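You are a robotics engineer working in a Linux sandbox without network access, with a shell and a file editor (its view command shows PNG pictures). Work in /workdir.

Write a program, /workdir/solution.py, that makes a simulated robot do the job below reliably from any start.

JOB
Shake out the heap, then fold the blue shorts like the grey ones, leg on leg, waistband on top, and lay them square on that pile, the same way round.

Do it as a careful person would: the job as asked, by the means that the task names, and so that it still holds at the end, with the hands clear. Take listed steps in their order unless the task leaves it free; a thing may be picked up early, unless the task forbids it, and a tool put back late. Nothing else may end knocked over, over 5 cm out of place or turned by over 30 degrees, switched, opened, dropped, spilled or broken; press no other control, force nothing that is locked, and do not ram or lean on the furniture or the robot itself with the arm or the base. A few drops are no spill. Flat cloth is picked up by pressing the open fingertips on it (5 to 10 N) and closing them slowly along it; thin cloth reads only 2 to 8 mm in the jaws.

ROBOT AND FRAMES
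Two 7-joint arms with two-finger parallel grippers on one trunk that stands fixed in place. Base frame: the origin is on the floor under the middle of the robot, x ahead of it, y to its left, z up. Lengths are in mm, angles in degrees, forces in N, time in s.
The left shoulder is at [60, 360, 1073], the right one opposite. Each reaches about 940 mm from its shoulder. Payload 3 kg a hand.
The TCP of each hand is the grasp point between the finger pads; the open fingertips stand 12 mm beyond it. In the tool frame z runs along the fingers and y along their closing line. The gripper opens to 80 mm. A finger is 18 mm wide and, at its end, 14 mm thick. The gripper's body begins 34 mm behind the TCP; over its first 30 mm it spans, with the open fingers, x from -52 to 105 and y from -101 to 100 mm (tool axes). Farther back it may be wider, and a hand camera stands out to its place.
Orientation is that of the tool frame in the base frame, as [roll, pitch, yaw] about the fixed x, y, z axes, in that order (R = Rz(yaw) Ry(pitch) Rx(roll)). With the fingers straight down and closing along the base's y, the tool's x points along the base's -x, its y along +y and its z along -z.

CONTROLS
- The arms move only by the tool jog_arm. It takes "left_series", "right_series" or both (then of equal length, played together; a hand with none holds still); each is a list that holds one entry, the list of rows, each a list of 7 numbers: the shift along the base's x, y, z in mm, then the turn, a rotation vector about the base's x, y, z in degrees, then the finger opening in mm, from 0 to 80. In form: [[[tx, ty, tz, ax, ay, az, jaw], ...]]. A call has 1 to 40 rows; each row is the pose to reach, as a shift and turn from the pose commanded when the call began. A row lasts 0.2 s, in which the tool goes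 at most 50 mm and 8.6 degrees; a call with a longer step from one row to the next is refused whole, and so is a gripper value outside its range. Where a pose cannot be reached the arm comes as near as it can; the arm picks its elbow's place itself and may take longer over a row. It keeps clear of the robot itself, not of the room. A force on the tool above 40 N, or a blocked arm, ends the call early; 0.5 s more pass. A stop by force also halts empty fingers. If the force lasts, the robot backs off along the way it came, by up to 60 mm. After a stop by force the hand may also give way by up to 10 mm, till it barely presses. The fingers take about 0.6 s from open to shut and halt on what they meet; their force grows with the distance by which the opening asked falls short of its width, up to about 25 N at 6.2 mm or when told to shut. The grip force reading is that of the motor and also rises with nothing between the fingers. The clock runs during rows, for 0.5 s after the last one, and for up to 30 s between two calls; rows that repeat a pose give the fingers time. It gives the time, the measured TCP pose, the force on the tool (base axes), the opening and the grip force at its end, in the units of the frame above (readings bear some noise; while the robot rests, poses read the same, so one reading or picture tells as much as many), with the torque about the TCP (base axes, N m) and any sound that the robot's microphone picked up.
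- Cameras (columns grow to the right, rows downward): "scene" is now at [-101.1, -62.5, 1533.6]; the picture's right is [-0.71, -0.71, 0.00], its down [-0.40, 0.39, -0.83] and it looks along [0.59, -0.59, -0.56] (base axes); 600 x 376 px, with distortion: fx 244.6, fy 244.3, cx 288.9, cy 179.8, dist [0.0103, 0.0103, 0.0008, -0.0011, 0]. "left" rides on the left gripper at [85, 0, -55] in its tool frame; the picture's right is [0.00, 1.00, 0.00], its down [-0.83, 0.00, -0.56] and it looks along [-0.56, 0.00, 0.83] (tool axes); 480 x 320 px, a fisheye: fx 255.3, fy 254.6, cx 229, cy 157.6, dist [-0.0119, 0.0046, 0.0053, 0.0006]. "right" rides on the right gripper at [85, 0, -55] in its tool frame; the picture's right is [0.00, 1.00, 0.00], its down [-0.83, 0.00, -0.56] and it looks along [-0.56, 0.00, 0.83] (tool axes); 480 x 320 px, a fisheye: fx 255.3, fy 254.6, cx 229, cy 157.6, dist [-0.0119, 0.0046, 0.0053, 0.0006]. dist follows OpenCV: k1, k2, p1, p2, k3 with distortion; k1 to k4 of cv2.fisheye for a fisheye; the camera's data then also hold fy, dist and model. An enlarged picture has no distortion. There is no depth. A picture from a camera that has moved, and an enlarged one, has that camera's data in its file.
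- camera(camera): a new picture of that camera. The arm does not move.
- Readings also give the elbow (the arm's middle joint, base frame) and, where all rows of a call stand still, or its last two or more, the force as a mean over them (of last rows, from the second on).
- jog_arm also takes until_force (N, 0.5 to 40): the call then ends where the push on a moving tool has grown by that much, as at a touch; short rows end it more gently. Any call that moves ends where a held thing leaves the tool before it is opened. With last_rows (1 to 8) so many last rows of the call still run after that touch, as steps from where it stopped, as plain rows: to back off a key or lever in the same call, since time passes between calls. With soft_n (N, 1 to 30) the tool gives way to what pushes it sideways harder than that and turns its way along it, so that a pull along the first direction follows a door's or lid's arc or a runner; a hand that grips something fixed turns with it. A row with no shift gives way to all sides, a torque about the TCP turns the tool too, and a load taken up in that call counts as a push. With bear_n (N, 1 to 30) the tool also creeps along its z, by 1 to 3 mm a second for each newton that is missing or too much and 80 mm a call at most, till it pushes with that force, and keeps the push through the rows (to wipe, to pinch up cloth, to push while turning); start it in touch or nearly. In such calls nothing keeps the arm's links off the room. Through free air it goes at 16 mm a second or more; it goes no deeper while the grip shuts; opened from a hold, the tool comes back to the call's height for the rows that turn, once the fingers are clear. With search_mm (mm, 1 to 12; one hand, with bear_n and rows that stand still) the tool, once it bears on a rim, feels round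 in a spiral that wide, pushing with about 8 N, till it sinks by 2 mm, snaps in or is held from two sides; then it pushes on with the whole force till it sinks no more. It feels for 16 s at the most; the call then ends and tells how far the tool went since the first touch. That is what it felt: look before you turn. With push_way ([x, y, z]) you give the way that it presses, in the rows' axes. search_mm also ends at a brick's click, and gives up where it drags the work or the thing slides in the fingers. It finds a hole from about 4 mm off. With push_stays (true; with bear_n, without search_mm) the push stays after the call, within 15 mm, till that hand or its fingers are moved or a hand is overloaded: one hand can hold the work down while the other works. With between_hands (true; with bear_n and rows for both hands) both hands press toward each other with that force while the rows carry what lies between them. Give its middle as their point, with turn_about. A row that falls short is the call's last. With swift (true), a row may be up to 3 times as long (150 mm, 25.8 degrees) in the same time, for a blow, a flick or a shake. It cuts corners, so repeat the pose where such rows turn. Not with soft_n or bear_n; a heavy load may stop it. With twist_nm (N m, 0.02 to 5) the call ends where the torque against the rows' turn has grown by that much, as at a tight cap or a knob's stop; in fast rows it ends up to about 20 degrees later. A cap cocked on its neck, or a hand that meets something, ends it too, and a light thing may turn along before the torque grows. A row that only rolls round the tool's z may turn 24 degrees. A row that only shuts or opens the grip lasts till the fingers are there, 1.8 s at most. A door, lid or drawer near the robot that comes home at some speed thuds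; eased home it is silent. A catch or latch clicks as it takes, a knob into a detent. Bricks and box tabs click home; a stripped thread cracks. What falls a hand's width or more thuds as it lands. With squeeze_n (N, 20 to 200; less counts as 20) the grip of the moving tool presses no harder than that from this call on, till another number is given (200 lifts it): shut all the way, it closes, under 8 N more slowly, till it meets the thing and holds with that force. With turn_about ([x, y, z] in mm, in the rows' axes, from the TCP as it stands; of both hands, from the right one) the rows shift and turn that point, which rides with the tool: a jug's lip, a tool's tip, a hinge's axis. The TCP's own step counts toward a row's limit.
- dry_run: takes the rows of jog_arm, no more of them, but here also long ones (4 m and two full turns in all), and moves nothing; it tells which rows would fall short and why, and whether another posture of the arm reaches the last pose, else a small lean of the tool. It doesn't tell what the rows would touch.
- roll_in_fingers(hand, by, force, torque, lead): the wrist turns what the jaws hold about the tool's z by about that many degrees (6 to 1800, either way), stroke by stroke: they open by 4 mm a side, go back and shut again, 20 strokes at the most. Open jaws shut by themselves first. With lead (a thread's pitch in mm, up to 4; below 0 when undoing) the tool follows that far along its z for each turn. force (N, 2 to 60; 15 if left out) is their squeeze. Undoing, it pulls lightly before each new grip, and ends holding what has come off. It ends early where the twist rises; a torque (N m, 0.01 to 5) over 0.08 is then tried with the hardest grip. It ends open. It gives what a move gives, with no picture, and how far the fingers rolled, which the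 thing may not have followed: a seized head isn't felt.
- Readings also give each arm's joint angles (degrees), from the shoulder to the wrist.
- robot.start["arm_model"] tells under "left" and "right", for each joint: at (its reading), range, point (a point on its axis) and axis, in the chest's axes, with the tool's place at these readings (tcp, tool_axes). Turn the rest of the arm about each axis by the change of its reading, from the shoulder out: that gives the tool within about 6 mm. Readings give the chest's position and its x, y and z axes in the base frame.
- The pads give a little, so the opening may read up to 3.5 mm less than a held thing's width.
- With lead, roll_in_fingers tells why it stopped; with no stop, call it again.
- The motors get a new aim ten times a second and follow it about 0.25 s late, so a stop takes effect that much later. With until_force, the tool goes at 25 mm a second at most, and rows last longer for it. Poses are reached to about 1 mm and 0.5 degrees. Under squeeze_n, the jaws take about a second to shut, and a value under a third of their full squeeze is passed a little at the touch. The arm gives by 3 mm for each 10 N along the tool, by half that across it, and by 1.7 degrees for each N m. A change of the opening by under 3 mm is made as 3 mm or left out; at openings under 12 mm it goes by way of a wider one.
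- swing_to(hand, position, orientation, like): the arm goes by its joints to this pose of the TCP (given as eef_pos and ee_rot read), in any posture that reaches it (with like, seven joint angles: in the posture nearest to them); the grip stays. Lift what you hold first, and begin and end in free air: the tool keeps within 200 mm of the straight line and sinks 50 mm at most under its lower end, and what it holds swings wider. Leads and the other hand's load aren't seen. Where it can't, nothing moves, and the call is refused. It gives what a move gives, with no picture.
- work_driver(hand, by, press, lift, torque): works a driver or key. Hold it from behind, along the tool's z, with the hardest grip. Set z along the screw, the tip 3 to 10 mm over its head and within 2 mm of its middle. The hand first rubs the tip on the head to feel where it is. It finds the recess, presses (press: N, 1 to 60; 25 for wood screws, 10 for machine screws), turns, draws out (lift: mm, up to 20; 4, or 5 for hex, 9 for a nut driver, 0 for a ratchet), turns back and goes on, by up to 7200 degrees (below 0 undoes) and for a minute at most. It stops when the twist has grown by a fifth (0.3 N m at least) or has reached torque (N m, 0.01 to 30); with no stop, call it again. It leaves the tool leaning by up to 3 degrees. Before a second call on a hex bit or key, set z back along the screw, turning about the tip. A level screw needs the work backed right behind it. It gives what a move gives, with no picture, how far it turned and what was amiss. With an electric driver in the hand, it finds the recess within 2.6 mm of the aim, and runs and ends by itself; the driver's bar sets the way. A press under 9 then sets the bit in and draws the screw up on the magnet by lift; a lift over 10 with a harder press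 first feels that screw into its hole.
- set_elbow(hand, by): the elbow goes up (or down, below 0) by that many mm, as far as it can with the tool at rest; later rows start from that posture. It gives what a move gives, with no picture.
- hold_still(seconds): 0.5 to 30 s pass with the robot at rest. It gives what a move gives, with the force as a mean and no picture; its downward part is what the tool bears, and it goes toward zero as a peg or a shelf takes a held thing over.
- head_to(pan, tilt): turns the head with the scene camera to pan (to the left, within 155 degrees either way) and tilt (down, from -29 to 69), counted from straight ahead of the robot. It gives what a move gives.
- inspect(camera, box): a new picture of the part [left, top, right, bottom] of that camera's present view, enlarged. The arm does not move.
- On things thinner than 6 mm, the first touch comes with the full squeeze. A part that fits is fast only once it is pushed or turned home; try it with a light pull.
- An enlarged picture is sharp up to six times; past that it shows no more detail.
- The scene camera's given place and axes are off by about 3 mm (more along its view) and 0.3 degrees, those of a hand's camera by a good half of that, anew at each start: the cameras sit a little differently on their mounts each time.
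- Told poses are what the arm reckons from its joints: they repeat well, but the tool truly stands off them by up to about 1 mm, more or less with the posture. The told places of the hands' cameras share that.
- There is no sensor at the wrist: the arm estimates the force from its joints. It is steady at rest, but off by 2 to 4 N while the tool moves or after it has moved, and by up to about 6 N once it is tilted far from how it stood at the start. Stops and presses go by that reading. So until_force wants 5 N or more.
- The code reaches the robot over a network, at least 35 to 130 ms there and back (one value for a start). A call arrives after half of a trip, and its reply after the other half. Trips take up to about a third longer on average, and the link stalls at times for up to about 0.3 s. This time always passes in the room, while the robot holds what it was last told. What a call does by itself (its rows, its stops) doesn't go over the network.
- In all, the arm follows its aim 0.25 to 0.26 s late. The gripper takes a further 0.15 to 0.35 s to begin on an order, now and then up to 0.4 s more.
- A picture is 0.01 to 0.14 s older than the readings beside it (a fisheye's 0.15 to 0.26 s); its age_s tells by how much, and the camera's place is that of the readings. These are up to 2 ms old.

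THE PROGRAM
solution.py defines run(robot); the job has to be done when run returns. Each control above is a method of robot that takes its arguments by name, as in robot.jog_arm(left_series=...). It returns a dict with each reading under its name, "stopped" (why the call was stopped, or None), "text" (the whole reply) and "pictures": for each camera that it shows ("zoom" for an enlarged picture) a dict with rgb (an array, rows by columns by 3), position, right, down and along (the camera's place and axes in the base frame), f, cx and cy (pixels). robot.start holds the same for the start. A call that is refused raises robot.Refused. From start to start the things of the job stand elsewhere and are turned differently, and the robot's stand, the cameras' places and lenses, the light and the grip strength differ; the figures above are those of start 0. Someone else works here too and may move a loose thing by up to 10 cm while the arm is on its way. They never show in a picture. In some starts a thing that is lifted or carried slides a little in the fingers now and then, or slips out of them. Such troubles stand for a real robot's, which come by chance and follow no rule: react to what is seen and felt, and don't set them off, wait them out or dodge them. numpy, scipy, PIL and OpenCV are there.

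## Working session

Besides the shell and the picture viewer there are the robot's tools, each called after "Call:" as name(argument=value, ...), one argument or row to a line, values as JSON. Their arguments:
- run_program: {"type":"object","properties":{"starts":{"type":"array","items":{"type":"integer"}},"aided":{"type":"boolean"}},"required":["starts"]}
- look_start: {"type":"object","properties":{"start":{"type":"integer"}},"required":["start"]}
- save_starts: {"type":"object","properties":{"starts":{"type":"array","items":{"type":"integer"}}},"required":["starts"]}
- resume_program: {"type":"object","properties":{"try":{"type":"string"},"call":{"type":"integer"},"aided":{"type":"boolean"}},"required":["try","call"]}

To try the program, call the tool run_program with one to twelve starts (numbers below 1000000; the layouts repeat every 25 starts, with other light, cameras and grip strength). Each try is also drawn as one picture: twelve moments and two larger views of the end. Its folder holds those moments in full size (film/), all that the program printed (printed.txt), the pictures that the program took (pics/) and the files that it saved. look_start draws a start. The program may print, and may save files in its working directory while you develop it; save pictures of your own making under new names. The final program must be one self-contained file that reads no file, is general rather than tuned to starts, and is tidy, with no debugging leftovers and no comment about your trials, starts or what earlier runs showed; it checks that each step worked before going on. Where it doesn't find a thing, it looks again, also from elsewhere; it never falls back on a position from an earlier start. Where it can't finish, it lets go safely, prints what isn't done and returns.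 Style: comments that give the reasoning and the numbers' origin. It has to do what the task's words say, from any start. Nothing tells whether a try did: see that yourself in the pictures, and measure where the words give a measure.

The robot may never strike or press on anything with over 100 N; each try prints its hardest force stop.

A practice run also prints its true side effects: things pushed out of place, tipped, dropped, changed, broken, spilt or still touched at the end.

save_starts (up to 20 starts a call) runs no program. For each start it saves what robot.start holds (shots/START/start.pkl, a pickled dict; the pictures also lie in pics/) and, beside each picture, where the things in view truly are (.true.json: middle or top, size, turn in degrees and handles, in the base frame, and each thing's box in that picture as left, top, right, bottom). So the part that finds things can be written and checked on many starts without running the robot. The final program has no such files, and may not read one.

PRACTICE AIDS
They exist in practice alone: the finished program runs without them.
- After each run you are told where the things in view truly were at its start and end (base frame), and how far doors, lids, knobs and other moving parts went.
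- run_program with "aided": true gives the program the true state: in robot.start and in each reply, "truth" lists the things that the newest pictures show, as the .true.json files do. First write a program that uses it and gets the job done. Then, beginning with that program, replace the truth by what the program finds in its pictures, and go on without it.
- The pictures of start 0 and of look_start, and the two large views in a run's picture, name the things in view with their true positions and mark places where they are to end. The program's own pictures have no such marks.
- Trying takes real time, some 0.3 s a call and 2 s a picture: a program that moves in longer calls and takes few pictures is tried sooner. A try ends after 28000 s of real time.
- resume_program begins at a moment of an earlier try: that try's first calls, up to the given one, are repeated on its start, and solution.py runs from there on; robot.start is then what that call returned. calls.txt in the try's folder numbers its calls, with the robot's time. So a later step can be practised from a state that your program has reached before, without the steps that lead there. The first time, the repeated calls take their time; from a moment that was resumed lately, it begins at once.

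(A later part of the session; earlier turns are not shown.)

View /workdir/v1.png

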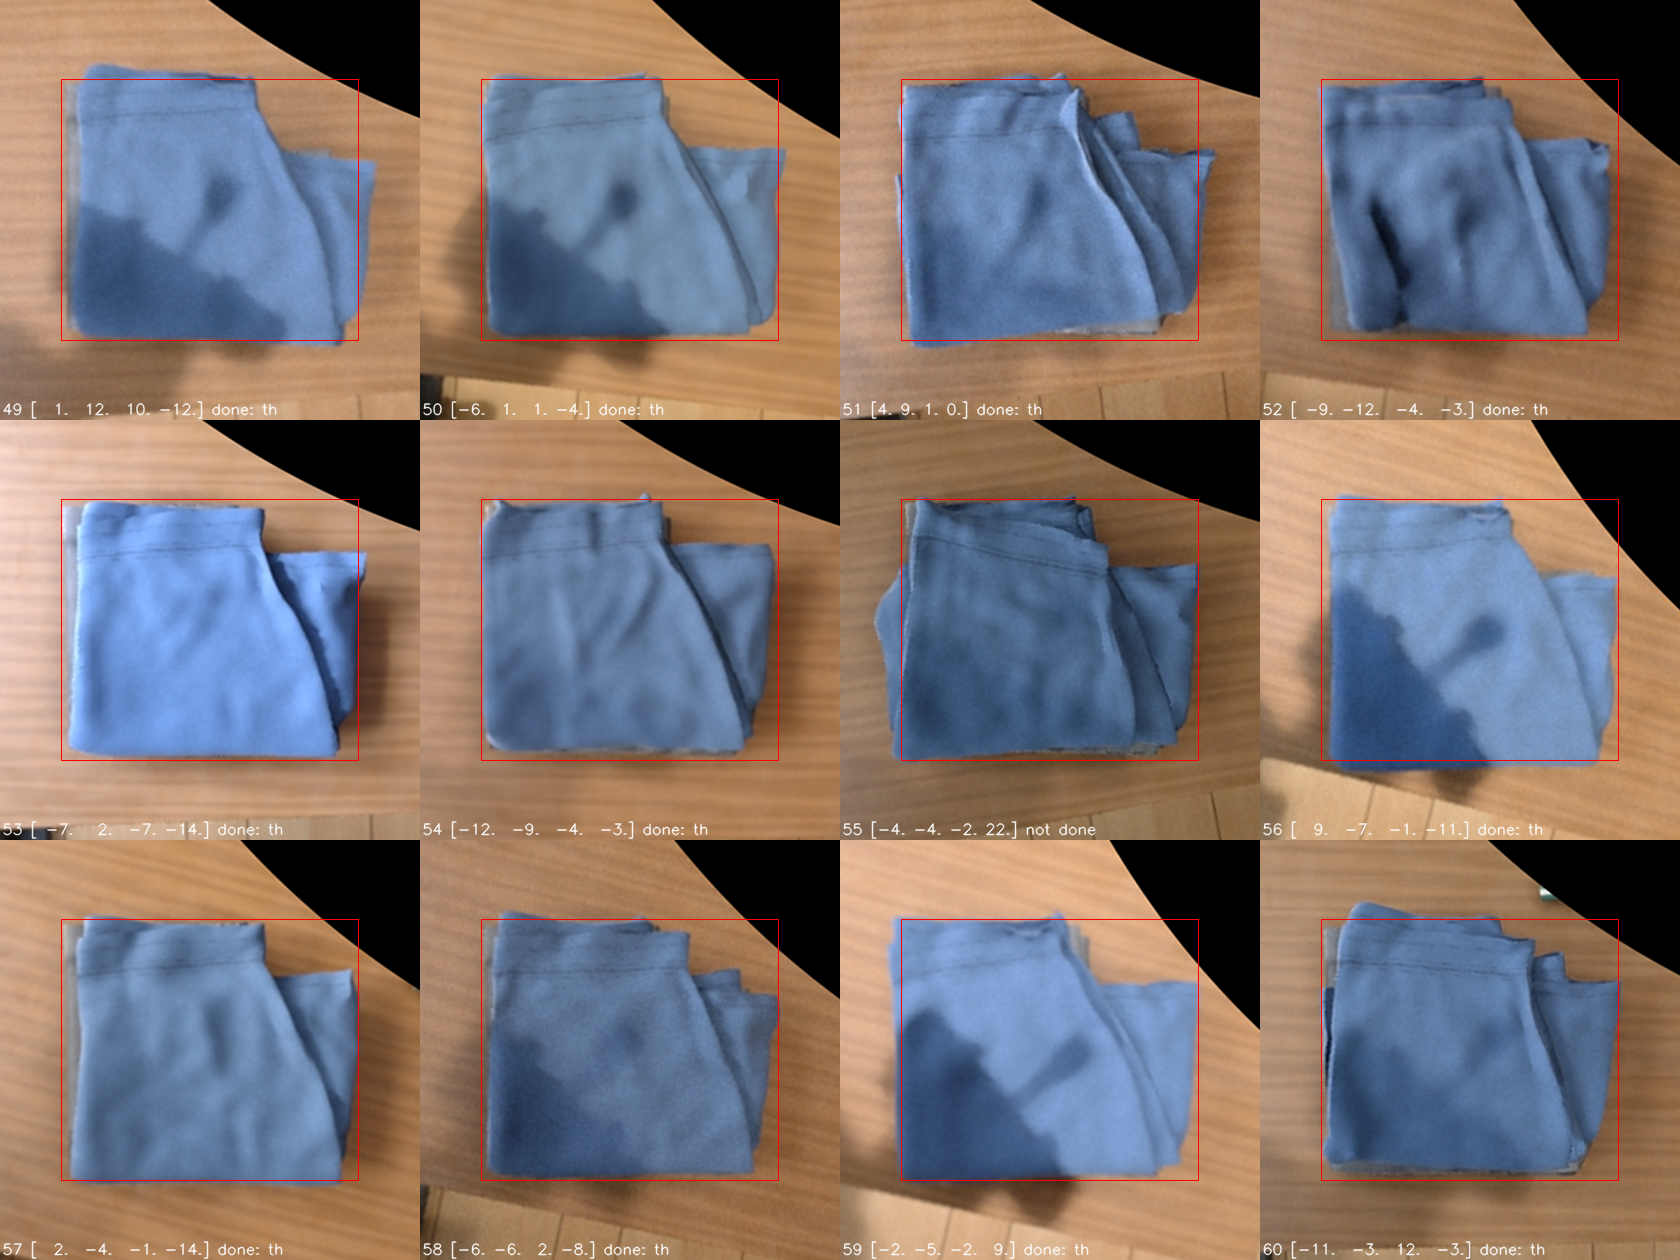

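View /workdir/v2.png

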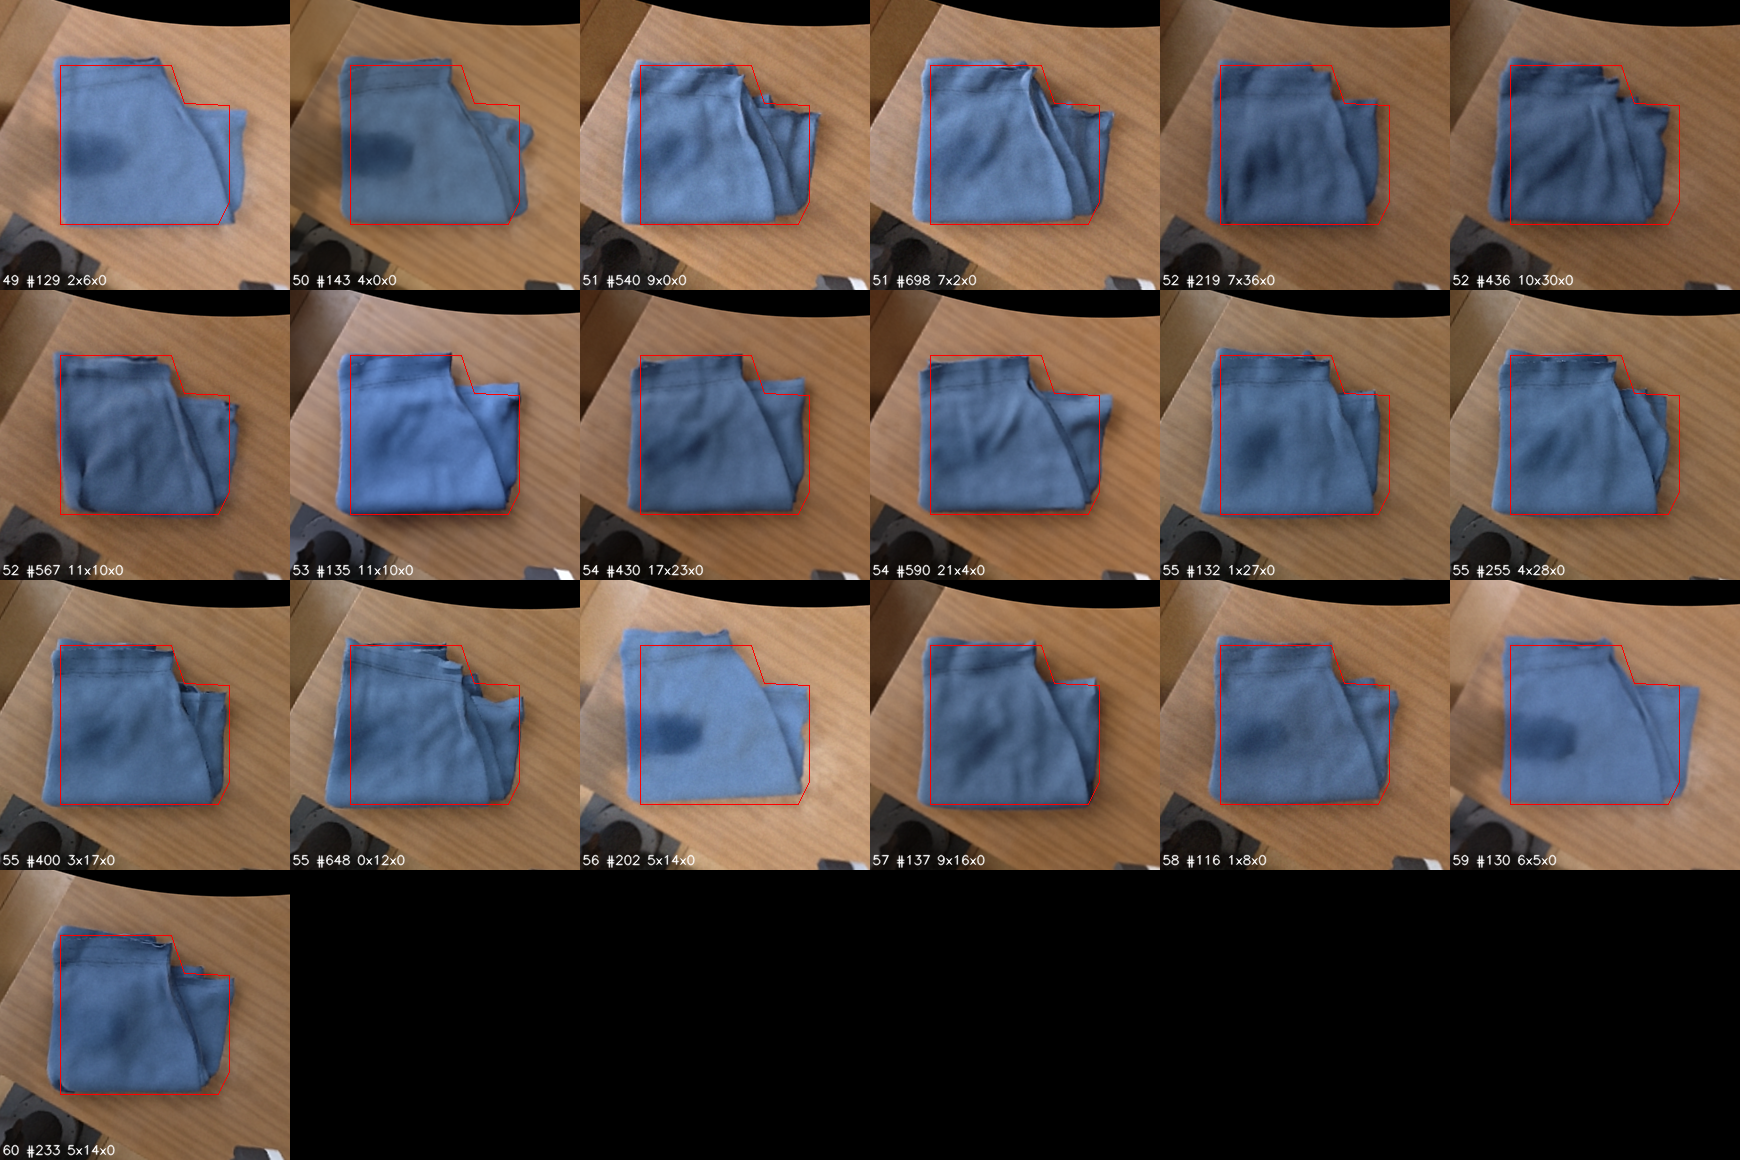

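```bash
cd /workdir; ls; cmp solution.py dev/main33.py && echo same; wc -l solution.py; sed -n 1,330p solution.py
```

```text
__pycache__
dev
m_right.png
m_scene.png
pics
runs
shots
solution.py
start0
v1.png
v2.png
v3.png
same
906 solution.py
"""Shake out the blue shorts, fold them like the grey ones and lay them on that pile.

Cloth that hangs shows its corners, so the heap is hung up by one corner after another
until both hands hold the waistband. The shorts are then laid out, folded leg on leg,
folded across with the waistband on top, and towed onto the pile by the right hand, the
only one that reaches it. Each step is checked in a picture or by the jaws' opening; if
one fails, the shorts are put down and the job begins again.

Lengths are in mm and angles in degrees, in the base frame. A hand's pose is
[x, y, z, yaw, tip, lean] (see frame). The pose of folded shorts is [x, y, heading], the
heading pointing from the cross fold to the waistband. "Far" is away from the robot.
Spread out, the shorts measure 370 along the waistband, 570 from one outer hem corner to
the other and 475 from waistband to hem; the limits in the checks derive from these.
"""
import cv2
import numpy as np
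from scipy import ndimage as ndi
from scipy.interpolate import CubicHermiteSpline
from scipy.optimize import minimize
from scipy.spatial import cKDTree
from scipy.spatial.transform import Rotation as Rot, Slerp

LEFT, RIGHT = HANDS = ('left', 'right')
OUTWARD = {LEFT: 1, RIGHT: -1}
SHOULDER = {LEFT: np.array([60, 360, 1073.]), RIGHT: np.array([60, -360, 1073.])}
# The wrist's distance from the shoulder at the elbow's two limits (from the arm model).
WRIST_NEAR, WRIST_FAR = 262, 694
# Here the hands hide nothing of the work place from the head camera.
PARK = {LEFT: [480, 280, 1000, -90, 0, 0], RIGHT: [480, -600, 1000, 90, 0, 0]}

# The table that the trunk is fixed at, and the pile of two folded pairs, 16 mm each.
TABLE, TABLE_X, TABLE_Y = 745., (405, 1185), (-1075, 100)
PILE_TOP = TABLE + 32
# The flat top of a folded grey pair from above, as (towards the waistband, to the left). The
# notch is where the legs, which are wider than the waistband, show from underneath.
OUTLINE = np.array([(-131, 140), (131, 140), (131, -44), (69, -65), (66, -140), (-95, -140), (-131, -122)], float)
# Its edges as [[near, right], [far, left]], with the rounded rim and the lower leg's hem corner.
EDGES = np.array([[-137, -168], [137, 144]])

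# Middle of the cross fold and its heading: both arms reach the whole fold there, and the
# folded shorts have room on the table to be towed off to the right.
FOLD_LINE, FOLD_HEADING = np.array([491., -158.]), 30
# No new beginning after this many seconds; one pass takes about 330.
LAST_BEGINNING = 1500


class Trouble(Exception):
    """A step did not work; the text says how that showed."""


# ---------------------------------------------------------------- geometry

def unit(v):
    return np.asarray(v, float) / np.linalg.norm(v)


def bearing(v):
    return float(np.degrees(np.arctan2(v[1], v[0])))


def along(angle):
    return np.array([np.cos(np.radians(angle)), np.sin(np.radians(angle))])


def axes(angle):
    """Rows: ahead and to the left, for that heading."""
    return np.array([along(angle), along(angle + 90)])


def wrap(angle, period=360.):
    return (angle + period / 2) % period - period / 2


def frame(angles):
    """Tool orientations for rows of (yaw, tip, lean).

    With all at zero the fingers point down and close along y. Tip lowers one finger; lean
    turns the tool about the closing line, so that both fingertips stay level.
    """
    a = np.atleast_2d(angles).astype(float)
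    return (Rot.from_euler('z', a[:, :1], degrees=True) * Rot.from_euler('y', 180, degrees=True)
            * Rot.from_euler('XY', a[:, 1:] * [1, -1], degrees=True))


def wrist_distance(hand, place, fingers):
    """Shoulder to wrist, which is 207 mm behind the TCP and 88 off its axis (arm model)."""
    centre = place - 207 * fingers - SHOULDER[hand]
    ahead = (centre * fingers).sum(-1)
    return np.hypot(ahead, np.linalg.norm(centre - ahead[..., None] * fingers, axis=-1) - 88)


def reachable_turns(hand, poses):
    """The poses' orientations, leaned from or to the shoulder no more than the reach demands."""
    turns, places = frame(poses[:, 3:]), poses[:, :3]
    fingers = turns.apply([0, 0, 1])
    out = (places - SHOULDER[hand]) * [1, 1, 0]
    axis = np.cross(out / np.linalg.norm(out, axis=1)[:, None], [0, 0, 1])
    way = np.where(wrist_distance(hand, places, fingers) < WRIST_NEAR, -1, 1)
    lean = (way[:, None] * np.radians(np.arange(0, 70, .25)))[..., None]
    leaned = (fingers[:, None] * np.cos(lean) + np.cross(axis, fingers)[:, None] * np.sin(lean)
              + (axis * (axis * fingers).sum(1)[:, None])[:, None] * (1 - np.cos(lean)))
    reach = wrist_distance(hand, places[:, None], leaned)
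    # Where no lean is enough, a small price on leaning keeps the choice from jumping.
    lack = np.maximum(reach - WRIST_FAR, WRIST_NEAR - reach).clip(0) + 25 * abs(lean[..., 0]) * (reach > WRIST_FAR)
    return Rot.from_rotvec(axis * lean[np.arange(len(poses)), lack.argmin(1)]) * turns


def pinch_lean(hand, spot, yaw, tip, least):
    """The least lean with which the hand reaches a spot on the table.

    Beyond 21 degrees one way the hand's camera would touch the table, beyond 37 the other
    way its body.
    """
    place = np.array([*spot, TABLE + 14])
    leans = np.arange(least, 22.) if least or along(yaw) @ (place - SHOULDER[hand])[:2] > 0 else -np.arange(38.)
    fingers = frame(np.c_[np.full_like(leans, yaw), np.full_like(leans, tip), leans]).apply([0, 0, 1])
    reach = wrist_distance(hand, place, fingers)
    if reach.min() > WRIST_FAR + 12:
        raise Trouble(f"the cloth at {np.round(spot)} is out of the {hand} hand's reach")
    return leans[np.maximum(reach, WRIST_FAR - 2).argmin()]


# ---------------------------------------------------------------- arms

class Arms:
    """Moves the hands by absolute poses and keeps the latest readings."""

    def __init__(self, robot):
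        self.robot, self.state = robot, robot.start
        self.jaw = {h: 0. if self.width(h) < 15 else min(80., round(self.width(h))) for h in HANDS}
        # Yaw is counted on without wrapping, so that a wrist never winds itself to its stop.
        self.angles = {h: np.array([wrap(bearing(-self.turn(h).apply([1, 0, 0])) + 45 * OUTWARD[h])
                                    - 45 * OUTWARD[h], 0, 0]) for h in HANDS}

    def place(self, hand):
        return np.array(self.state[hand + '_eef_pos'], float)

    def turn(self, hand):
        return Rot.from_euler('xyz', self.state[hand + '_ee_rot'], degrees=True)

    def width(self, hand):
        return self.state[hand + '_width']

    def span(self):
        return float(np.linalg.norm(self.place(LEFT) - self.place(RIGHT)))

    def holds(self, hand):
        """Empty jaws shut to zero; cloth keeps them 2 mm or more apart."""
        return self.jaw[hand] == 0 and self.width(hand) > .8

    def check_hold(self, hands):
        for hand in hands:
            if not self.holds(hand):
                raise Trouble(f'the {hand} hand has lost the cloth')

    def play(self, tracks, **options):
        """One jog_arm call through each hand's (places, turns, jaws); returns why it stopped."""
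        series = {}
        for hand, (places, turns, jaws) in tracks.items():
            rows = np.c_[places - self.place(hand), (turns * self.turn(hand).inv()).as_rotvec(degrees=True), jaws]
            series[hand + '_series'] = [rows.tolist()]
            self.jaw[hand] = jaws[-1]
        self.state = self.robot.jog_arm(**series, **options)
        return self.state['stopped']

    def shift(self, offsets, jaws=None, **options):
        """Rows of offsets from where each hand is, without turning."""
        return self.play({h: (self.place(h) + np.array(o, float), Rot.concatenate([self.turn(h)] * len(o)),
                              np.full(len(o), self.jaw[h]) if jaws is None else np.array(jaws, float))
                          for h, o in offsets.items()}, **options)

    def go(self, ways, speed=45., jaw=None):
        """Move each hand to a pose, or through a list of them, at that many mm a row.

        What a pose leaves out at its end stays as it was. Two hands pass their poses together.
        """
        fine = {}
        for hand, way in ways.items():
            knots = [np.r_[self.place(hand), self.angles[hand]]]
            for point in [way] if np.isscalar(way[0]) else way:
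                knots.append(np.r_[point, knots[-1][len(point):]])
            t = np.linspace(0, len(knots) - 1, 20 * len(knots) - 19)
            poses = np.stack([np.interp(t, np.arange(len(knots)), c) for c in np.transpose(knots)], 1)
            turns = reachable_turns(hand, poses)
            start_error = (self.turn(hand) * turns[0].inv()).as_rotvec()
            fine[hand] = poses, Rot.from_rotvec(np.outer((1 - t).clip(0), start_error)) * turns
        # Rows are timed by length or by turn (8.6 degrees at most), with a soft start and stop.
        needs = [np.maximum(np.linalg.norm(np.diff(poses[:, :3], axis=0), axis=1) / speed,
                            np.degrees((turns[1:] * turns[:-1].inv()).magnitude()) / 8.2)
                 for poses, turns in fine.values()]
        clock = np.r_[0, np.cumsum(np.max(needs, 0) + 1e-6)]
        count = int(np.ceil(clock[-1]))
        steps = np.r_[.35, .7, np.ones(count - 2), .7, .35] if count > 2 else np.ones(count)
        times = np.minimum(np.cumsum(steps) / steps.sum() * clock[-1], clock[-1])
        for first in range(0, len(times), 39):
            part = times[max(first - 1, 0):first + 39]
            poses = {h: np.stack([np.interp(part, clock, c) for c in fine[h][0].T], 1) for h in fine}
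            stopped = self.play({h: (poses[h][:, :3], Slerp(clock, fine[h][1])(part),
                                     np.full(len(part), float(self.jaw[h] if jaw is None else jaw))) for h in fine})
            for hand in fine:
                self.angles[hand] = poses[hand][-1, 3:]
            if stopped:
                raise Trouble(stopped)
            for hand in fine:
                if np.linalg.norm(poses[hand][-1, :3] - self.place(hand)) > 15:
                    raise Trouble(f'the {hand} arm fell short of {poses[hand][-1].round()}')

    def both(self, points, middle=None, span=None, speed=45.):
        """Carry the cloth in both hands, abreast about y = middle, through (x, height) points."""
        middle = (self.place(LEFT)[1] + self.place(RIGHT)[1]) / 2 if middle is None else middle
        span = self.span() if span is None else span
        self.go({h: [[x, middle + OUTWARD[h] * span / 2, TABLE + z] for x, z in points] for h in HANDS}, speed)
        self.check_hold(HANDS)

    def park(self, hands=HANDS):
        self.go({h: [[*self.place(h)[:2], max(self.place(h)[2], TABLE + 130)], PARK[h]] for h in hands}, jaw=80)

    def reset(self, hand):
        """Lift the hand off the table and bring the arm back to an easy posture."""
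        rise = np.clip(TABLE + 150 - self.place(hand)[2], 0, 150)
        self.shift({hand: np.outer(np.arange(1, 5) / 4, [0, 0, rise])})
        self.state = self.robot.swing_to(hand=hand, position=[500, -90 + 330 * OUTWARD[hand], TABLE + 450],
                                         orientation=[180, 0, 180], like=self.robot.start[hand + '_joint angles'])
        self.angles[hand] = np.zeros(3)

    def fingertip_height(self, hand):
        """Of the lowest fingertip corner over the table (18 wide, 14 thick, 12 beyond the TCP)."""
        half = self.width(hand) / 2 + 14
        corners = self.turn(hand).apply([[x, y, 12] for x in (-9, 9) for y in (-half, half)])
        return self.place(hand)[2] + corners[:, 2].min() - TABLE

    def firm_up(self, hand):
        """Tell whether the hand holds cloth, and see that it does so with the full 20 to 25 N.

        Jaws that halted on soft cloth may stay so with little force. Only a changed order (3 mm
        is the least that counts) and then "shut" again sets them going anew.
        """
        for _ in range(3):
            if self.holds(hand) and self.state[hand + '_gripper_force'] < 17:
                self.shift({hand: [[0, 0, 0]] * 3}, [4, 0, 0], squeeze_n=200)
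        return self.holds(hand)

    def pinch(self, hand, press, slide):
        """Feel down to the cloth and close along it; with slide, move by that while closing."""
        opening = self.jaw[hand]
        closed = np.array([0, 1, 1, 1] if slide is None else [0, .2, .4, .6, .8, 1, 1, 1])
        rows, jaws = np.outer(closed, [0, 0, 0] if slide is None else [*slide, -2]), opening * (1 - closed)
        for _ in range(3):
            self.shift({hand: [[0, 0, -4 * i] for i in range(1, 17)]}, until_force=5)
            touch = self.place(hand)[2]
            if slide is not None or self.fingertip_height(hand) < 1.2 and not self.angles[hand][1]:
                # A finger pressed on bare wood would jam: take back the arm's give, 0.3 mm a newton.
                relief = .6 + .3 * max(self.state[hand + '_contact_force'][2], 0)
                stopped = self.shift({hand: rows + [0, 0, relief]}, jaws, squeeze_n=30)
            else:
                stopped = self.shift({hand: rows}, jaws, squeeze_n=30, bear_n=press, push_way=[0, 0, -1])
            if not stopped:
                break
            # A stop by force halts the fingers too: finish if they are nearly shut, else begin again.
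            if self.width(hand) < 25:
                self.shift({hand: [[0, 0, 1]] * 2}, [0, 0], squeeze_n=30)
                break
            self.shift({hand: [[0, 0, max(2, touch + 10 - self.place(hand)[2])]]}, [opening])
        return self.firm_up(hand)

    def take(self, grips, opening, press, ground=TABLE, slide=None):
        """Pinch at grips[hand] = (spot, yaw, tip, least lean); tells whether all hands hold."""
        ways = {}
        for hand, (spot, yaw, tip, least) in grips.items():
            angles = [yaw, tip, pinch_lean(hand, spot, yaw, tip, least)]
            ways[hand] = [[*self.place(hand)[:2], max(self.place(hand)[2], ground + 100)],
                          [*spot, ground + 110, *angles], [*spot, ground + 36, *angles]]
        self.go(ways, jaw=opening)
        return all(self.pinch(hand, press, slide) for hand in grips)

    def release(self, hands, opening=80, away=(0, 0, 100)):
        self.shift({h: [[0, 0, 0]] for h in hands}, [opening])
        self.go({h: self.place(h) + away for h in hands})

    def shake(self, hands, way=(.5, 0, .85)):
        """Two swift strokes of 80 mm; poses are doubled, since swift rows cut corners."""
        self.go({h: self.place(h) + np.multiply(way, 40) for h in hands})
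        offsets = [np.multiply(way, a) for a in (0, -80, -80, 0, 0, -80, -80, -40, -40)]
        self.shift({h: offsets for h in hands}, swift=True)
        self.check_hold(hands)

    def tighten(self, most, ease):
        """Part the hands till the cloth pulls; returns their distance then, which tells what they hold."""
        self.shift({h: [[0, OUTWARD[h] * 5 * i, 0] for i in range(1, most // 10 + 1)] for h in HANDS}, until_force=6)
        taut = self.span()
        self.check_hold(HANDS)
        self.shift({h: [[0, -OUTWARD[h] * ease, 0]] for h in HANDS})
        return taut

    def hold_up(self, x, middle, height, span):
        """Lift what both hands hold and turn it square to the robot, never stretching it."""
        gap = (self.place(LEFT) - self.place(RIGHT))[:2]
        span = min(span, np.linalg.norm(gap) - 10)
        self.go({h: [[*(self.place(h)[:2] - OUTWARD[h] * .03 * gap), max(self.place(h)[2], TABLE + 130)],
                     [x, middle + OUTWARD[h] * span / 2, TABLE + height,
                      self.angles[h][0] + wrap(90 - bearing(gap)), 0, max(self.angles[h][2], 0)]] for h in HANDS})
        self.check_hold(HANDS)


# ---------------------------------------------------------------- eyes

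def project(picture, points):
    """Pixels of base-frame points, by OpenCV's lens models."""
    offset = np.asarray(points, float) - picture['position']
    x, y, z = (offset @ np.array(picture[k]) for k in ('right', 'down', 'along'))
    k = picture.get('dist')
    if picture.get('model') == 'fisheye':
        radius = np.hypot(x, y) + 1e-9
        angle = np.arctan2(radius, z)
        scale = angle * np.polyval([*k[::-1], 1], angle ** 2) / radius
        u, v = x * scale, y * scale
    else:
        u, v = x / np.maximum(z, 1e-3), y / np.maximum(z, 1e-3)
        if k is not None and len(k) == 5:
            r2 = u * u + v * v
            gain = np.polyval([k[4], k[1], k[0], 1], r2)
            u, v = (u * gain + 2 * k[2] * u * v + k[3] * (r2 + 2 * u * u),
                    v * gain + k[2] * (r2 + 2 * v * v) + 2 * k[3] * u * v)
    return np.stack([picture['f'] * u + picture['cx'], picture.get('fy', picture['f']) * v + picture['cy']], -1)


def blueness(picture, points):
    """log(blue / red) at a grid of points.

    Shade leaves it alone and a colour cast only adds a constant, so differences hold in any
```

```bash
cd /workdir; sed -n 330,760p solution.py
```

```text
    Shade leaves it alone and a colour cast only adds a constant, so differences hold in any
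    light: grey cloth is about 0.65 above the wood, and blue cloth about 0.5 above the grey.
    """
    pixels = np.clip(project(picture, points), -1e4, 1e4).astype(np.float32)
    rgb = cv2.GaussianBlur(picture['rgb'].astype(np.float32), (0, 0), .8) + 3
    return cv2.remap(np.log(rgb[..., 2] / rgb[..., 0]), pixels[..., 0], pixels[..., 1], cv2.INTER_LINEAR,
                     borderValue=np.nan)


def blue_patch(colour, grey):
    """The largest patch that is clearly bluer than the grey cloth."""
    labels, _ = ndi.label(ndi.binary_opening(colour > grey + .22))
    sizes = np.bincount(labels.ravel())[1:]
    if sizes.max(initial=0) < 500:
        raise Trouble('the blue shorts are not in view')
    return ndi.binary_fill_holes(labels == 1 + sizes.argmax())


def plane(xs, ys, z, step=2.):
    x, y = np.meshgrid(np.arange(*xs, step), np.arange(*ys, step), indexing='ij')
    return np.stack([x, y, np.full_like(x, z)], -1)


def tip_of(points, way, inset):
    """A spot that far inside the cloth's farthest tip along way, and the tip's bearing."""
    reach = points @ way
    tip = points[reach > reach.max() - 6].mean(0)
    inward = unit(points[np.linalg.norm(points - tip, axis=1) < 60].mean(0) - tip)
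    return tip + inset * inward, bearing(-inward)


def far_corners(points):
    """The two ends of the far edge: the extremes 35 degrees to either side of its normal."""
    heading = 0.
    for depth in 120, 70, 70:
        ahead = points @ along(heading)
        far = points[ahead > ahead.max() - depth]
        left, right = (far[(far @ along(heading + turn)).argmax()] for turn in (35, -35))
        heading = np.clip(wrap(bearing(left - right) - 90), -35, 35)
    return left, right


def outline_contrast(score, corner, step, pose):
    """Mean score in a 12 mm strip inside OUTLINE at that pose, less that outside it."""
    edges = np.roll(OUTLINE, -1, 0) - OUTLINE
    total = 0.
    for start, edge in zip(OUTLINE, edges):
        normal = unit([edge[1], -edge[0]])
        line = start + np.arange(2, np.linalg.norm(edge), 4)[:, None] * unit(edge)
        for depth in np.arange(-11, 12, 2):
            cells = ((line + depth * normal) @ axes(pose[2]) + pose[:2] - corner) / step
            total += np.sign(depth) * ndi.map_coordinates(score, cells.T, order=1).sum()
    return total / (6 * np.linalg.norm(edges, axis=1).sum() / 4)


def fit_outline(score, grid, headings):
    """Pose and contrast of OUTLINE in a map that is 1 on the garment and 0 beside it."""
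    corner, step = grid[0, 0, :2], grid[1, 0, 0] - grid[0, 0, 0]
    coarse, best = score[::2, ::2].astype(np.float32), (-np.inf,)
    half = int(215 / step / 2)
    for heading in headings:
        shape = np.zeros((2 * half + 1,) * 2, np.uint8)
        cv2.fillPoly(shape, [np.round((OUTLINE @ axes(heading))[:, ::-1] / step / 2 + half).astype(np.int32)], 1)
        rim = ndi.binary_dilation(shape, iterations=5) & ~shape.astype(bool)
        match = cv2.filter2D(coarse, -1, shape / shape.sum() - rim / rim.sum(), borderType=cv2.BORDER_CONSTANT)
        cell = np.unravel_index(match.argmax(), match.shape)
        best = max(best, (match[cell], *(corner + 2 * step * np.array(cell)), heading))
    start = np.array(best[1:])
    fine = minimize(lambda pose: -outline_contrast(score, corner, step, pose), start, method='Nelder-Mead',
                    options=dict(initial_simplex=np.vstack([start, start + np.diag([5, 5, 2])]), xatol=.2, fatol=1e-3))
    return fine.x, -fine.fun


class Eyes:
    """There is no depth, so pictures are read on a plane that the cloth is known to lie or hang in."""

    def __init__(self, robot, arms):
        """Turn the head to the work place and learn the grey pile's colour in this light."""
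        self.robot, self.arms = robot, arms
        arms.state = robot.head_to(pan=-15, tilt=42)
        self.scene = robot.camera(camera='scene')['pictures']['scene']
        colour = blueness(self.scene, plane(TABLE_X, TABLE_Y, TABLE, 4))
        wood = np.nanpercentile(colour, 30)
        self.grey = {'scene': np.median(colour[(colour > wood + .45) & (colour < wood + .9)])}

    def blue(self, grid):
        """The shorts' mask on a grid of points, from an enlarged picture of the head camera."""
        pixels = project(self.scene, grid.reshape(-1, 3))
        box = np.clip([pixels.min(0), pixels.max(0)], 0, self.scene['rgb'].shape[1::-1])
        picture = self.robot.inspect(camera='scene', box=box.astype(int).ravel().tolist())['pictures']['zoom']
        return blue_patch(blueness(picture, grid), self.grey['scene'])

    def on_table(self, height=3, xs=(TABLE_X[0] + 2, 1000), ys=(-650, 160)):
        """Points (x, y) of the shorts where they lie that high on the table."""
        grid = plane(xs, ys, TABLE + height)
        return grid[self.blue(grid)][:, :2]

    def hanging(self, top, across, half_width, settle):
        """Points (offset along across, drop) of the shorts where they hang from the point top."""
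        self.arms.state = self.robot.hold_still(seconds=settle)
        drop, offset = np.meshgrid(np.arange(0, top[2] - TABLE + 60, 3), np.arange(-half_width, half_width, 3.),
                                   indexing='ij')
        mask = self.blue(top + offset[..., None] * [*across, 0] - drop[..., None] * [0, 0, 1])
        return np.c_[offset[mask], drop[mask]]

    def from_above(self, spot, height):
        """A grid round the spot and its blueness, from the right hand's camera 440 mm over it.

        The camera looks 34 degrees off the fingers; a lean of 24 makes that nearly straight
        down, where an error in height does no harm, and keeps the fingers off the grid's middle.
        """
        yaw = bearing(spot - SHOULDER[RIGHT][:2]) + 180
        camera = frame([yaw, 0, -24]).apply([85, 0, -55])[0]
        lifted = [*self.arms.place(RIGHT)[:2], max(self.arms.place(RIGHT)[2], TABLE + 150)]
        self.arms.go({RIGHT: [lifted, [*(np.r_[spot, TABLE + 440] - camera), yaw, 0, -24]]}, jaw=80)
        picture = self.robot.camera(camera=RIGHT)['pictures'][RIGHT]
        grid = plane((max(spot[0] - 300, TABLE_X[0] - 20), spot[0] + 300), (spot[1] - 330, spot[1] + 330), height)
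        return grid, blueness(picture, grid)

    def blue_from_above(self, spot, height):
        grid, colour = self.from_above(np.array(spot, float), height)
        return grid, colour, blue_patch(colour, self.grey.get(RIGHT, np.nanpercentile(colour, 30) + .65))

    def heap(self):
        """Grid and mask of the shorts from above: where the head sees them, else anywhere in reach."""
        try:
            spots = [self.on_table(25, (TABLE_X[0] + 2, 1100), (-700, 160)).mean(0)]
        except Trouble:
            spots = []
        for spot in spots + [(620, -760), (620, -300)]:
            try:
                grid, _, mask = self.blue_from_above(spot, TABLE + 25)
                return grid, mask
            except Trouble:
                continue
        raise Trouble('the blue shorts are nowhere on the table')

    def pile(self):
        """The pile's pose. Three views cover the right arm's reach; the last is taken right over it."""
        for spot in np.array([[620., -740], [620, -450], [800, -700]]):
            for _ in range(3):
                grid, colour = self.from_above(spot, PILE_TOP)
                wood = np.nanpercentile(colour, 30)
                colour = np.nan_to_num(colour, nan=wood) - wood
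                score = np.clip(colour / .55, 0, 1) * (ndi.uniform_filter(colour > 1.05, 25, float) < .8)
                pose, contrast = fit_outline(score, grid, range(-180, 180, 4))
                if contrast < .3:
                    break
                if np.linalg.norm(pose[:2] - spot) < 60:
                    self.grey[RIGHT] = wood + np.median(colour[np.linalg.norm(grid[..., :2] - pose[:2], axis=-1) < 90])
                    return pose
                spot = pose[:2]
        raise Trouble('the grey pile is not to be seen')

    def folded(self, expected, height):
        """Pose and points of the folded shorts, which lie within 32 degrees of the expected heading."""
        grid, _, mask = self.blue_from_above(expected[:2], height)
        pose, _ = fit_outline(mask.astype(float), grid, expected[2] + np.arange(-32, 33, 4))
        points = grid[mask][:, :2]
        pose[:2] += np.diff(overhang(points, pose), axis=0)[0] / 2 @ axes(pose[2])
        return pose, points

    def on_pile(self, pile):
        """Points of the shorts on the pile, and the cm2 of grey that show outside the pile's old place."""
        grid, colour, mask = self.blue_from_above(pile[:2], PILE_TOP + 8)
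        local = (grid[..., :2] - pile[:2]) @ axes(pile[2]).T
        outside = np.maximum(EDGES[0] - local, local - EDGES[1]).max(-1)
        # The blurred rim between blue and wood looks grey too, but is only a few mm wide.
        grey = ndi.binary_opening(abs(colour - self.grey[RIGHT]) < .22, iterations=2)
        return grid[mask][:, :2], .04 * grey[(outside > 2) & (outside < 30) & (grid[..., 0] > TABLE_X[0] + 15)].sum()


def overhang(points, pose):
    """How far the points stand out from EDGES at that pose: [[near, right], [far, left]]."""
    extent = np.percentile((points - pose[:2]) @ axes(pose[2]).T, [.1, 99.9], axis=0)
    return (extent - EDGES) * [[-1], [1]]


def bare_area(points, pose):
    """The cm2 of OUTLINE at that pose, 30 mm clear of its rim and notch, that the points leave bare."""
    inner = np.array([(u, v) for u in range(-100, 101, 10) for v in range(-110, 111, 10) if u < 40 or v > -25])
    return (cKDTree(points).query(pose[:2] + inner @ axes(pose[2]))[0] > 4).sum()


# ---------------------------------------------------------------- shaking out

def take_heap(arms, eyes, untouched):
    """The right hand takes the shorts anywhere: the tall heap with a plain grasp, else with a pinch."""
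    for grasp in untouched, False, False, False:
        arms.go({LEFT: PARK[LEFT], RIGHT: [*PARK[RIGHT][:3], 0, 0, 0]}, jaw=80)
        grid, mask = eyes.heap()
        if grasp:
            spot = (grid[mask][:, :2].min(0) + grid[mask][:, :2].max(0)) / 2
            arms.go({RIGHT: [*spot, TABLE + 155, 0, 0, 0]})
            arms.go({RIGHT: [*spot, TABLE + 65]}, 25)
            arms.shift({RIGHT: [[0, 0, 0]]}, [0], squeeze_n=30)
        else:
            depth = ndi.distance_transform_edt(mask & (grid[..., 0] > TABLE_X[0]) & (grid[..., 1] < TABLE_Y[1]))
            spot = grid[depth == depth.max()][0, :2]
            arms.take({RIGHT: (spot, bearing(spot - SHOULDER[RIGHT][:2]), 0, 0)}, 80, 8, PILE_TOP)
        if arms.firm_up(RIGHT):
            return
        arms.release([RIGHT])
    raise Trouble('the heap could not be gripped')


def take_tip(arms, eyes, hand, way):
    """Pinch the corner that lies farthest along way, deeper in at each miss."""
    for inset in 25, 40, 55:
        spot, yaw = tip_of(eyes.on_table(), np.array(way), inset)
        usual = 0 if way[0] else -90 * OUTWARD[hand]
        if arms.take({hand: (spot, usual + wrap(yaw - usual, 180), 0, 0)}, 70, 6):
            return
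        arms.release([hand], away=(0, 0, 150))
    raise Trouble('a corner of the shorts could not be pinched')


def hang_and_trail(arms, eyes, height):
    """Shake the shorts in the right hand and return how long they hang.

    The lowest point is a corner. It is set down first and trailed to the right, so that it
    lies still, as the leftmost tip, when a hand comes for it.
    """
    arms.go({RIGHT: [arms.place(RIGHT) + [0, 0, 150], [590, -80, TABLE + height, 90, 0, 0]]})
    arms.shake([RIGHT], (0, 0, 1))
    top = arms.place(RIGHT)
    across = along(bearing(top - eyes.scene['position']) + 90)
    length = min(eyes.hanging(top, across, 250, .5)[:, 1].max(), height)
    print(f'hanging from one hand: {length:.0f} mm long')
    arms.go({RIGHT: [[570, 50, TABLE + min(length + 20, height)], [570, 50, TABLE + length - 50],
                     [570, -530, TABLE + min(240, .4 * length)]]}, 35)
    return length


def hold_by_hems(arms, eyes, ease):
    """Shake the shorts by two corners; returns the hands' distance if these are the outer hem corners.

    Those are over 540 mm apart, and under them the waistband hangs as a broad lower edge. From
    the ends of a diagonal the shorts hang in a point instead, off the middle: that point is a hem
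    corner, and the hand nearer to it changes over. Anything else returns None.
    """
    for _ in range(3):
        arms.hold_up(*((480, -210, 475) if ease < 10 else (520, -200, 505)), 470)
        taut = arms.tighten(260, ease)
        arms.shake(HANDS)
        offset, drop = eyes.hanging((arms.place(LEFT) + arms.place(RIGHT)) / 2, (0, 1), 400, 1.5).T
        bottom, aside = np.ptp(offset[drop > drop.max() - 100]), offset[drop > drop.max() - 20].mean()
        print(f'two corners held: {taut:.0f} mm apart, hanging {drop.max():.0f} mm deep, '
              f'{bottom:.0f} mm wide at the bottom, lowest {aside:.0f} mm off the middle')
        if taut < 540 or drop.max() < 340:
            break
        if bottom > 262:
            return taut
        if abs(aside) < 80:
            break
        arms.both([(410, 470), (440, 420), (820, 55)], 80 - arms.span() / 2, speed=35)
        hand = LEFT if aside > 0 else RIGHT
        arms.release([hand])
        take_tip(arms, eyes, hand, (-1, 0))
        # With slack between the two hem corners the waistband sinks into view as the lowest edge.
        ease = 45
    return None


def find_hems(arms, eyes):
    """Go from one lowest corner to the next till both hands hold the outer hem corners."""
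    hang_and_trail(arms, eyes, 535)
    for _ in range(6):
        arms.go({RIGHT: [570, -450, TABLE + 70]}, 35)
        arms.release([RIGHT], away=(0, 0, 120))
        take_tip(arms, eyes, RIGHT, (0, 1))
        # From an outer corner, untangled, the shorts hang nearly their diagonal of 660 mm.
        if hang_and_trail(arms, eyes, 705) > 560:
            take_tip(arms, eyes, LEFT, (0, 1))
            taut = hold_by_hems(arms, eyes, 5)
            if taut:
                return taut
            arms.both([(540, 540)], -100, min(arms.span(), 320))
            arms.release([LEFT], away=(0, 100, 0))
            arms.park([LEFT])
            hang_and_trail(arms, eyes, 705)
    raise Trouble('the two hems could not be found')


def edge_grips(left, right, inset, aside=(18, 18), lean=0):
    """Pinches just inside two far corners, closing across the edge.

    The inner finger is tipped 4 degrees down, so that it, and not the one on the wood, bears the push.
    """
    across = unit(left - right)
    heading = wrap(bearing(across) - 90)
    return {hand: (corner - inset * along(heading) - OUTWARD[hand] * side * across,
                   heading - 90 * OUTWARD[hand], 4 * OUTWARD[hand], lean)
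            for hand, corner, side in zip(HANDS, (left, right), aside)}


def take_far_corners(arms, eyes, least_width):
    """Pinch both ends of the far edge; returns its length and how far it bulges."""
    for deeper in 0, 10, 20:
        points = eyes.on_table()
        left, right = far_corners(points)
        width = np.linalg.norm(left - right)
        bulge = ((points - left) @ along(bearing(left - right) - 90)).max()
        print(f'far edge: {width:.0f} mm wide, bulging by {bulge:.0f} mm')
        if width < least_width:
            raise Trouble(f'the far edge is only {width:.0f} mm wide')
        if arms.take(edge_grips(left, right, 20 + deeper), 70, 10):
            return width, bulge
        arms.release(HANDS)
        arms.park()
    raise Trouble('the corners could not be pinched')


def change_ends(arms, eyes, middle, span, least_width):
    """Set the hanging edge down far away, draw the shorts flat towards the robot and take that edge.

    The hands finally turn back over the cloth, so that the near end doesn't fall off the table.
    """
    arms.both([(765, 480), (700, 405), (545, 315), (430, 205), (470, 130), (545, 55)], middle, span, 35)
    arms.release(HANDS)
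    arms.park()
    return take_far_corners(arms, eyes, least_width)


def shake_out(arms, eyes):
    """Ends with the shorts hanging open from the two corners of the waistband."""
    taut = find_hems(arms, eyes)
    for _ in range(3):
        width, bulge = change_ends(arms, eyes, 110 - (taut - 90) / 2, taut - 90, 220)
        # Over 480 mm it is the hems. The waistband gives its 370 less the two insets of 18.
        if width < 480:
            arms.hold_up(480, -190, 525, 300)
            taut = arms.tighten(90, 3)
            arms.shake(HANDS)
            print(f'waistband held: {taut:.0f} mm between the hands')
            if 340 < width < 400 and 315 < taut < 365 and bulge < 25:
                return
            change_ends(arms, eyes, -190, None, 380)
        taut = hold_by_hems(arms, eyes, 45)
        if not taut:
            break
    raise Trouble('the waistband does not come out straight')


# ---------------------------------------------------------------- folding

def fold_leg_on_leg(arms, eyes):
    """Lay the shorts out and turn the left half onto the right; returns the band's right corner and heading."""
    # Spread out flat once, hems first, the legs lie smooth. The waistband is then carried back
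    # over them, so that it ends within both arms' reach and no leg hangs off the table.
    arms.both([(800, 480), (770, 390), (600, 310), (375, 120), (355, 45)], -190, speed=35)
    arms.both([(335, 200), (320, 310)], -125, speed=35)
    arms.both([(395, 285), (460, 242), (548, 168), (618, 78), (645, 28)], speed=30)
    arms.release(HANDS, 50, (20, 0, 90))
    # A grip on the side seam 78 mm under the waistband's top takes both band and leg along.
    seam_drop = 78
    for deeper in 0, 10, 20:
        arms.park()
        points = eyes.on_table(5)
        left, right = far_corners(points[points[:, 0] > points[:, 0].max() - 45])
        width, across = np.linalg.norm(left - right), unit(left - right)
        heading = wrap(bearing(across) - 90)
        print(f'laid out: the waistband is {width:.0f} mm wide')
        if not 340 < width < 390:
            raise Trouble(f'the waistband lies {width:.0f} mm wide')
        ahead, aside = axes(heading) @ (points - (left + right) / 2).T
        reach = min(aside[abs(ahead + seam_drop) < 6].max(), width / 2 + 33) - 15 - deeper
        middle = (left + right) / 2 - seam_drop * along(heading)
        if arms.take({RIGHT: (middle + reach * across, heading, 0, 0)}, 50, 6):
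            break
        arms.release([RIGHT])
    else:
        raise Trouble('the side seam could not be pinched')
    # The arc ends 34 mm short of the mirror point: the pinch draws the shorts 13 mm its way, which
    # counts twice, and the bend takes up the rest. It is flatter than a half circle, so as not
    # to drag the lower half, and bows towards the robot, to slacken the leg.
    arc = [[*(middle + (17 + (reach - 17) * np.cos(t)) * across - 70 * np.sin(t) * along(heading)),
            TABLE + 36 + 115 * np.sin(t), heading, -20 * t / np.pi, 0] for t in np.linspace(0, np.pi, 9)]
    arms.go({RIGHT: arc}, 30)
    arms.check_hold([RIGHT])
    arms.release([RIGHT], 40, (*(-55 * across), -6))
    arms.park([RIGHT])
    return np.r_[right, heading]


def uncover_band(arms, eyes, corner):
    """The upper leg trails behind its waistband; draw it back if it lies where the fingers must go.

    It shows 228 mm from the band's corner: past the folded band's 185 mm and the fold's bulge.
    """
    for inset in 18, 26:
        ahead, aside = axes(corner[2]) @ (eyes.on_table(5) - corner[:2]).T
        edge = ahead[abs(aside - 228) < 8].max(initial=-np.inf)
        if edge < -80:
            return
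        print(f'the upper leg ends {-edge:.0f} mm short of the waistband: drawing it back')
        grip, goal = corner[:2] + [[edge - inset, 228], [-175, 205]] @ axes(corner[2])
        if arms.take({LEFT: (grip, corner[2] - 90, 4, 0)}, 60, 8):
            arms.go({LEFT: [[*(.7 * grip + .3 * goal), TABLE + 55], [*goal, TABLE + 45]]}, 30)
        arms.release([LEFT], 50, (-20, 0, 90))
        arms.park([LEFT])


def take_folded_band(arms, eyes, corner):
    """Pinch the doubled waistband at both ends; through all its layers the jaws read 4 mm or more."""
    for deeper in 0, 8, 16:
        local = (eyes.on_table(8) - corner[:2]) @ axes(corner[2]).T
        # Cloth beyond the corner is the upper end overshooting; a grip there would miss the lower.
        fold, ends = corner[:2] + far_corners(local[(local[:, 1] > 4) & (local[:, 1] < 205)]) @ axes(corner[2])
        width = np.linalg.norm(fold - ends)
        print(f'folded waistband: {width:.0f} mm wide')
        if not 140 < width < 215:
            raise Trouble(f'the folded waistband is {width:.0f} mm wide')
        # The hands lean 17 degrees apart to leave room between their bodies.
        grips = edge_grips(fold, ends, 22 + deeper, (18, 20), 17)
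        if all(arms.take({hand: grips[hand]}, opening, 10) and arms.width(hand) >= 4
               for hand, opening in ((RIGHT, 76), (LEFT, 70))):
            return
        arms.release(HANDS, 60)
        arms.park()
    raise Trouble('the folded waistband could not be pinched')


def fold_across(arms):
    """Shake the legs onto each other, lay them down and bring the waistband over them."""
    def carry(points, speed, heading=FOLD_HEADING):
        """Points are (ahead of the fold line, height, share of the tilt).

        The legs flare to one side and would hang askew; with the waistband tilted by 9 degrees
        and moved 25 mm to that side the hem comes down level and the folded edge straight.
        """
```

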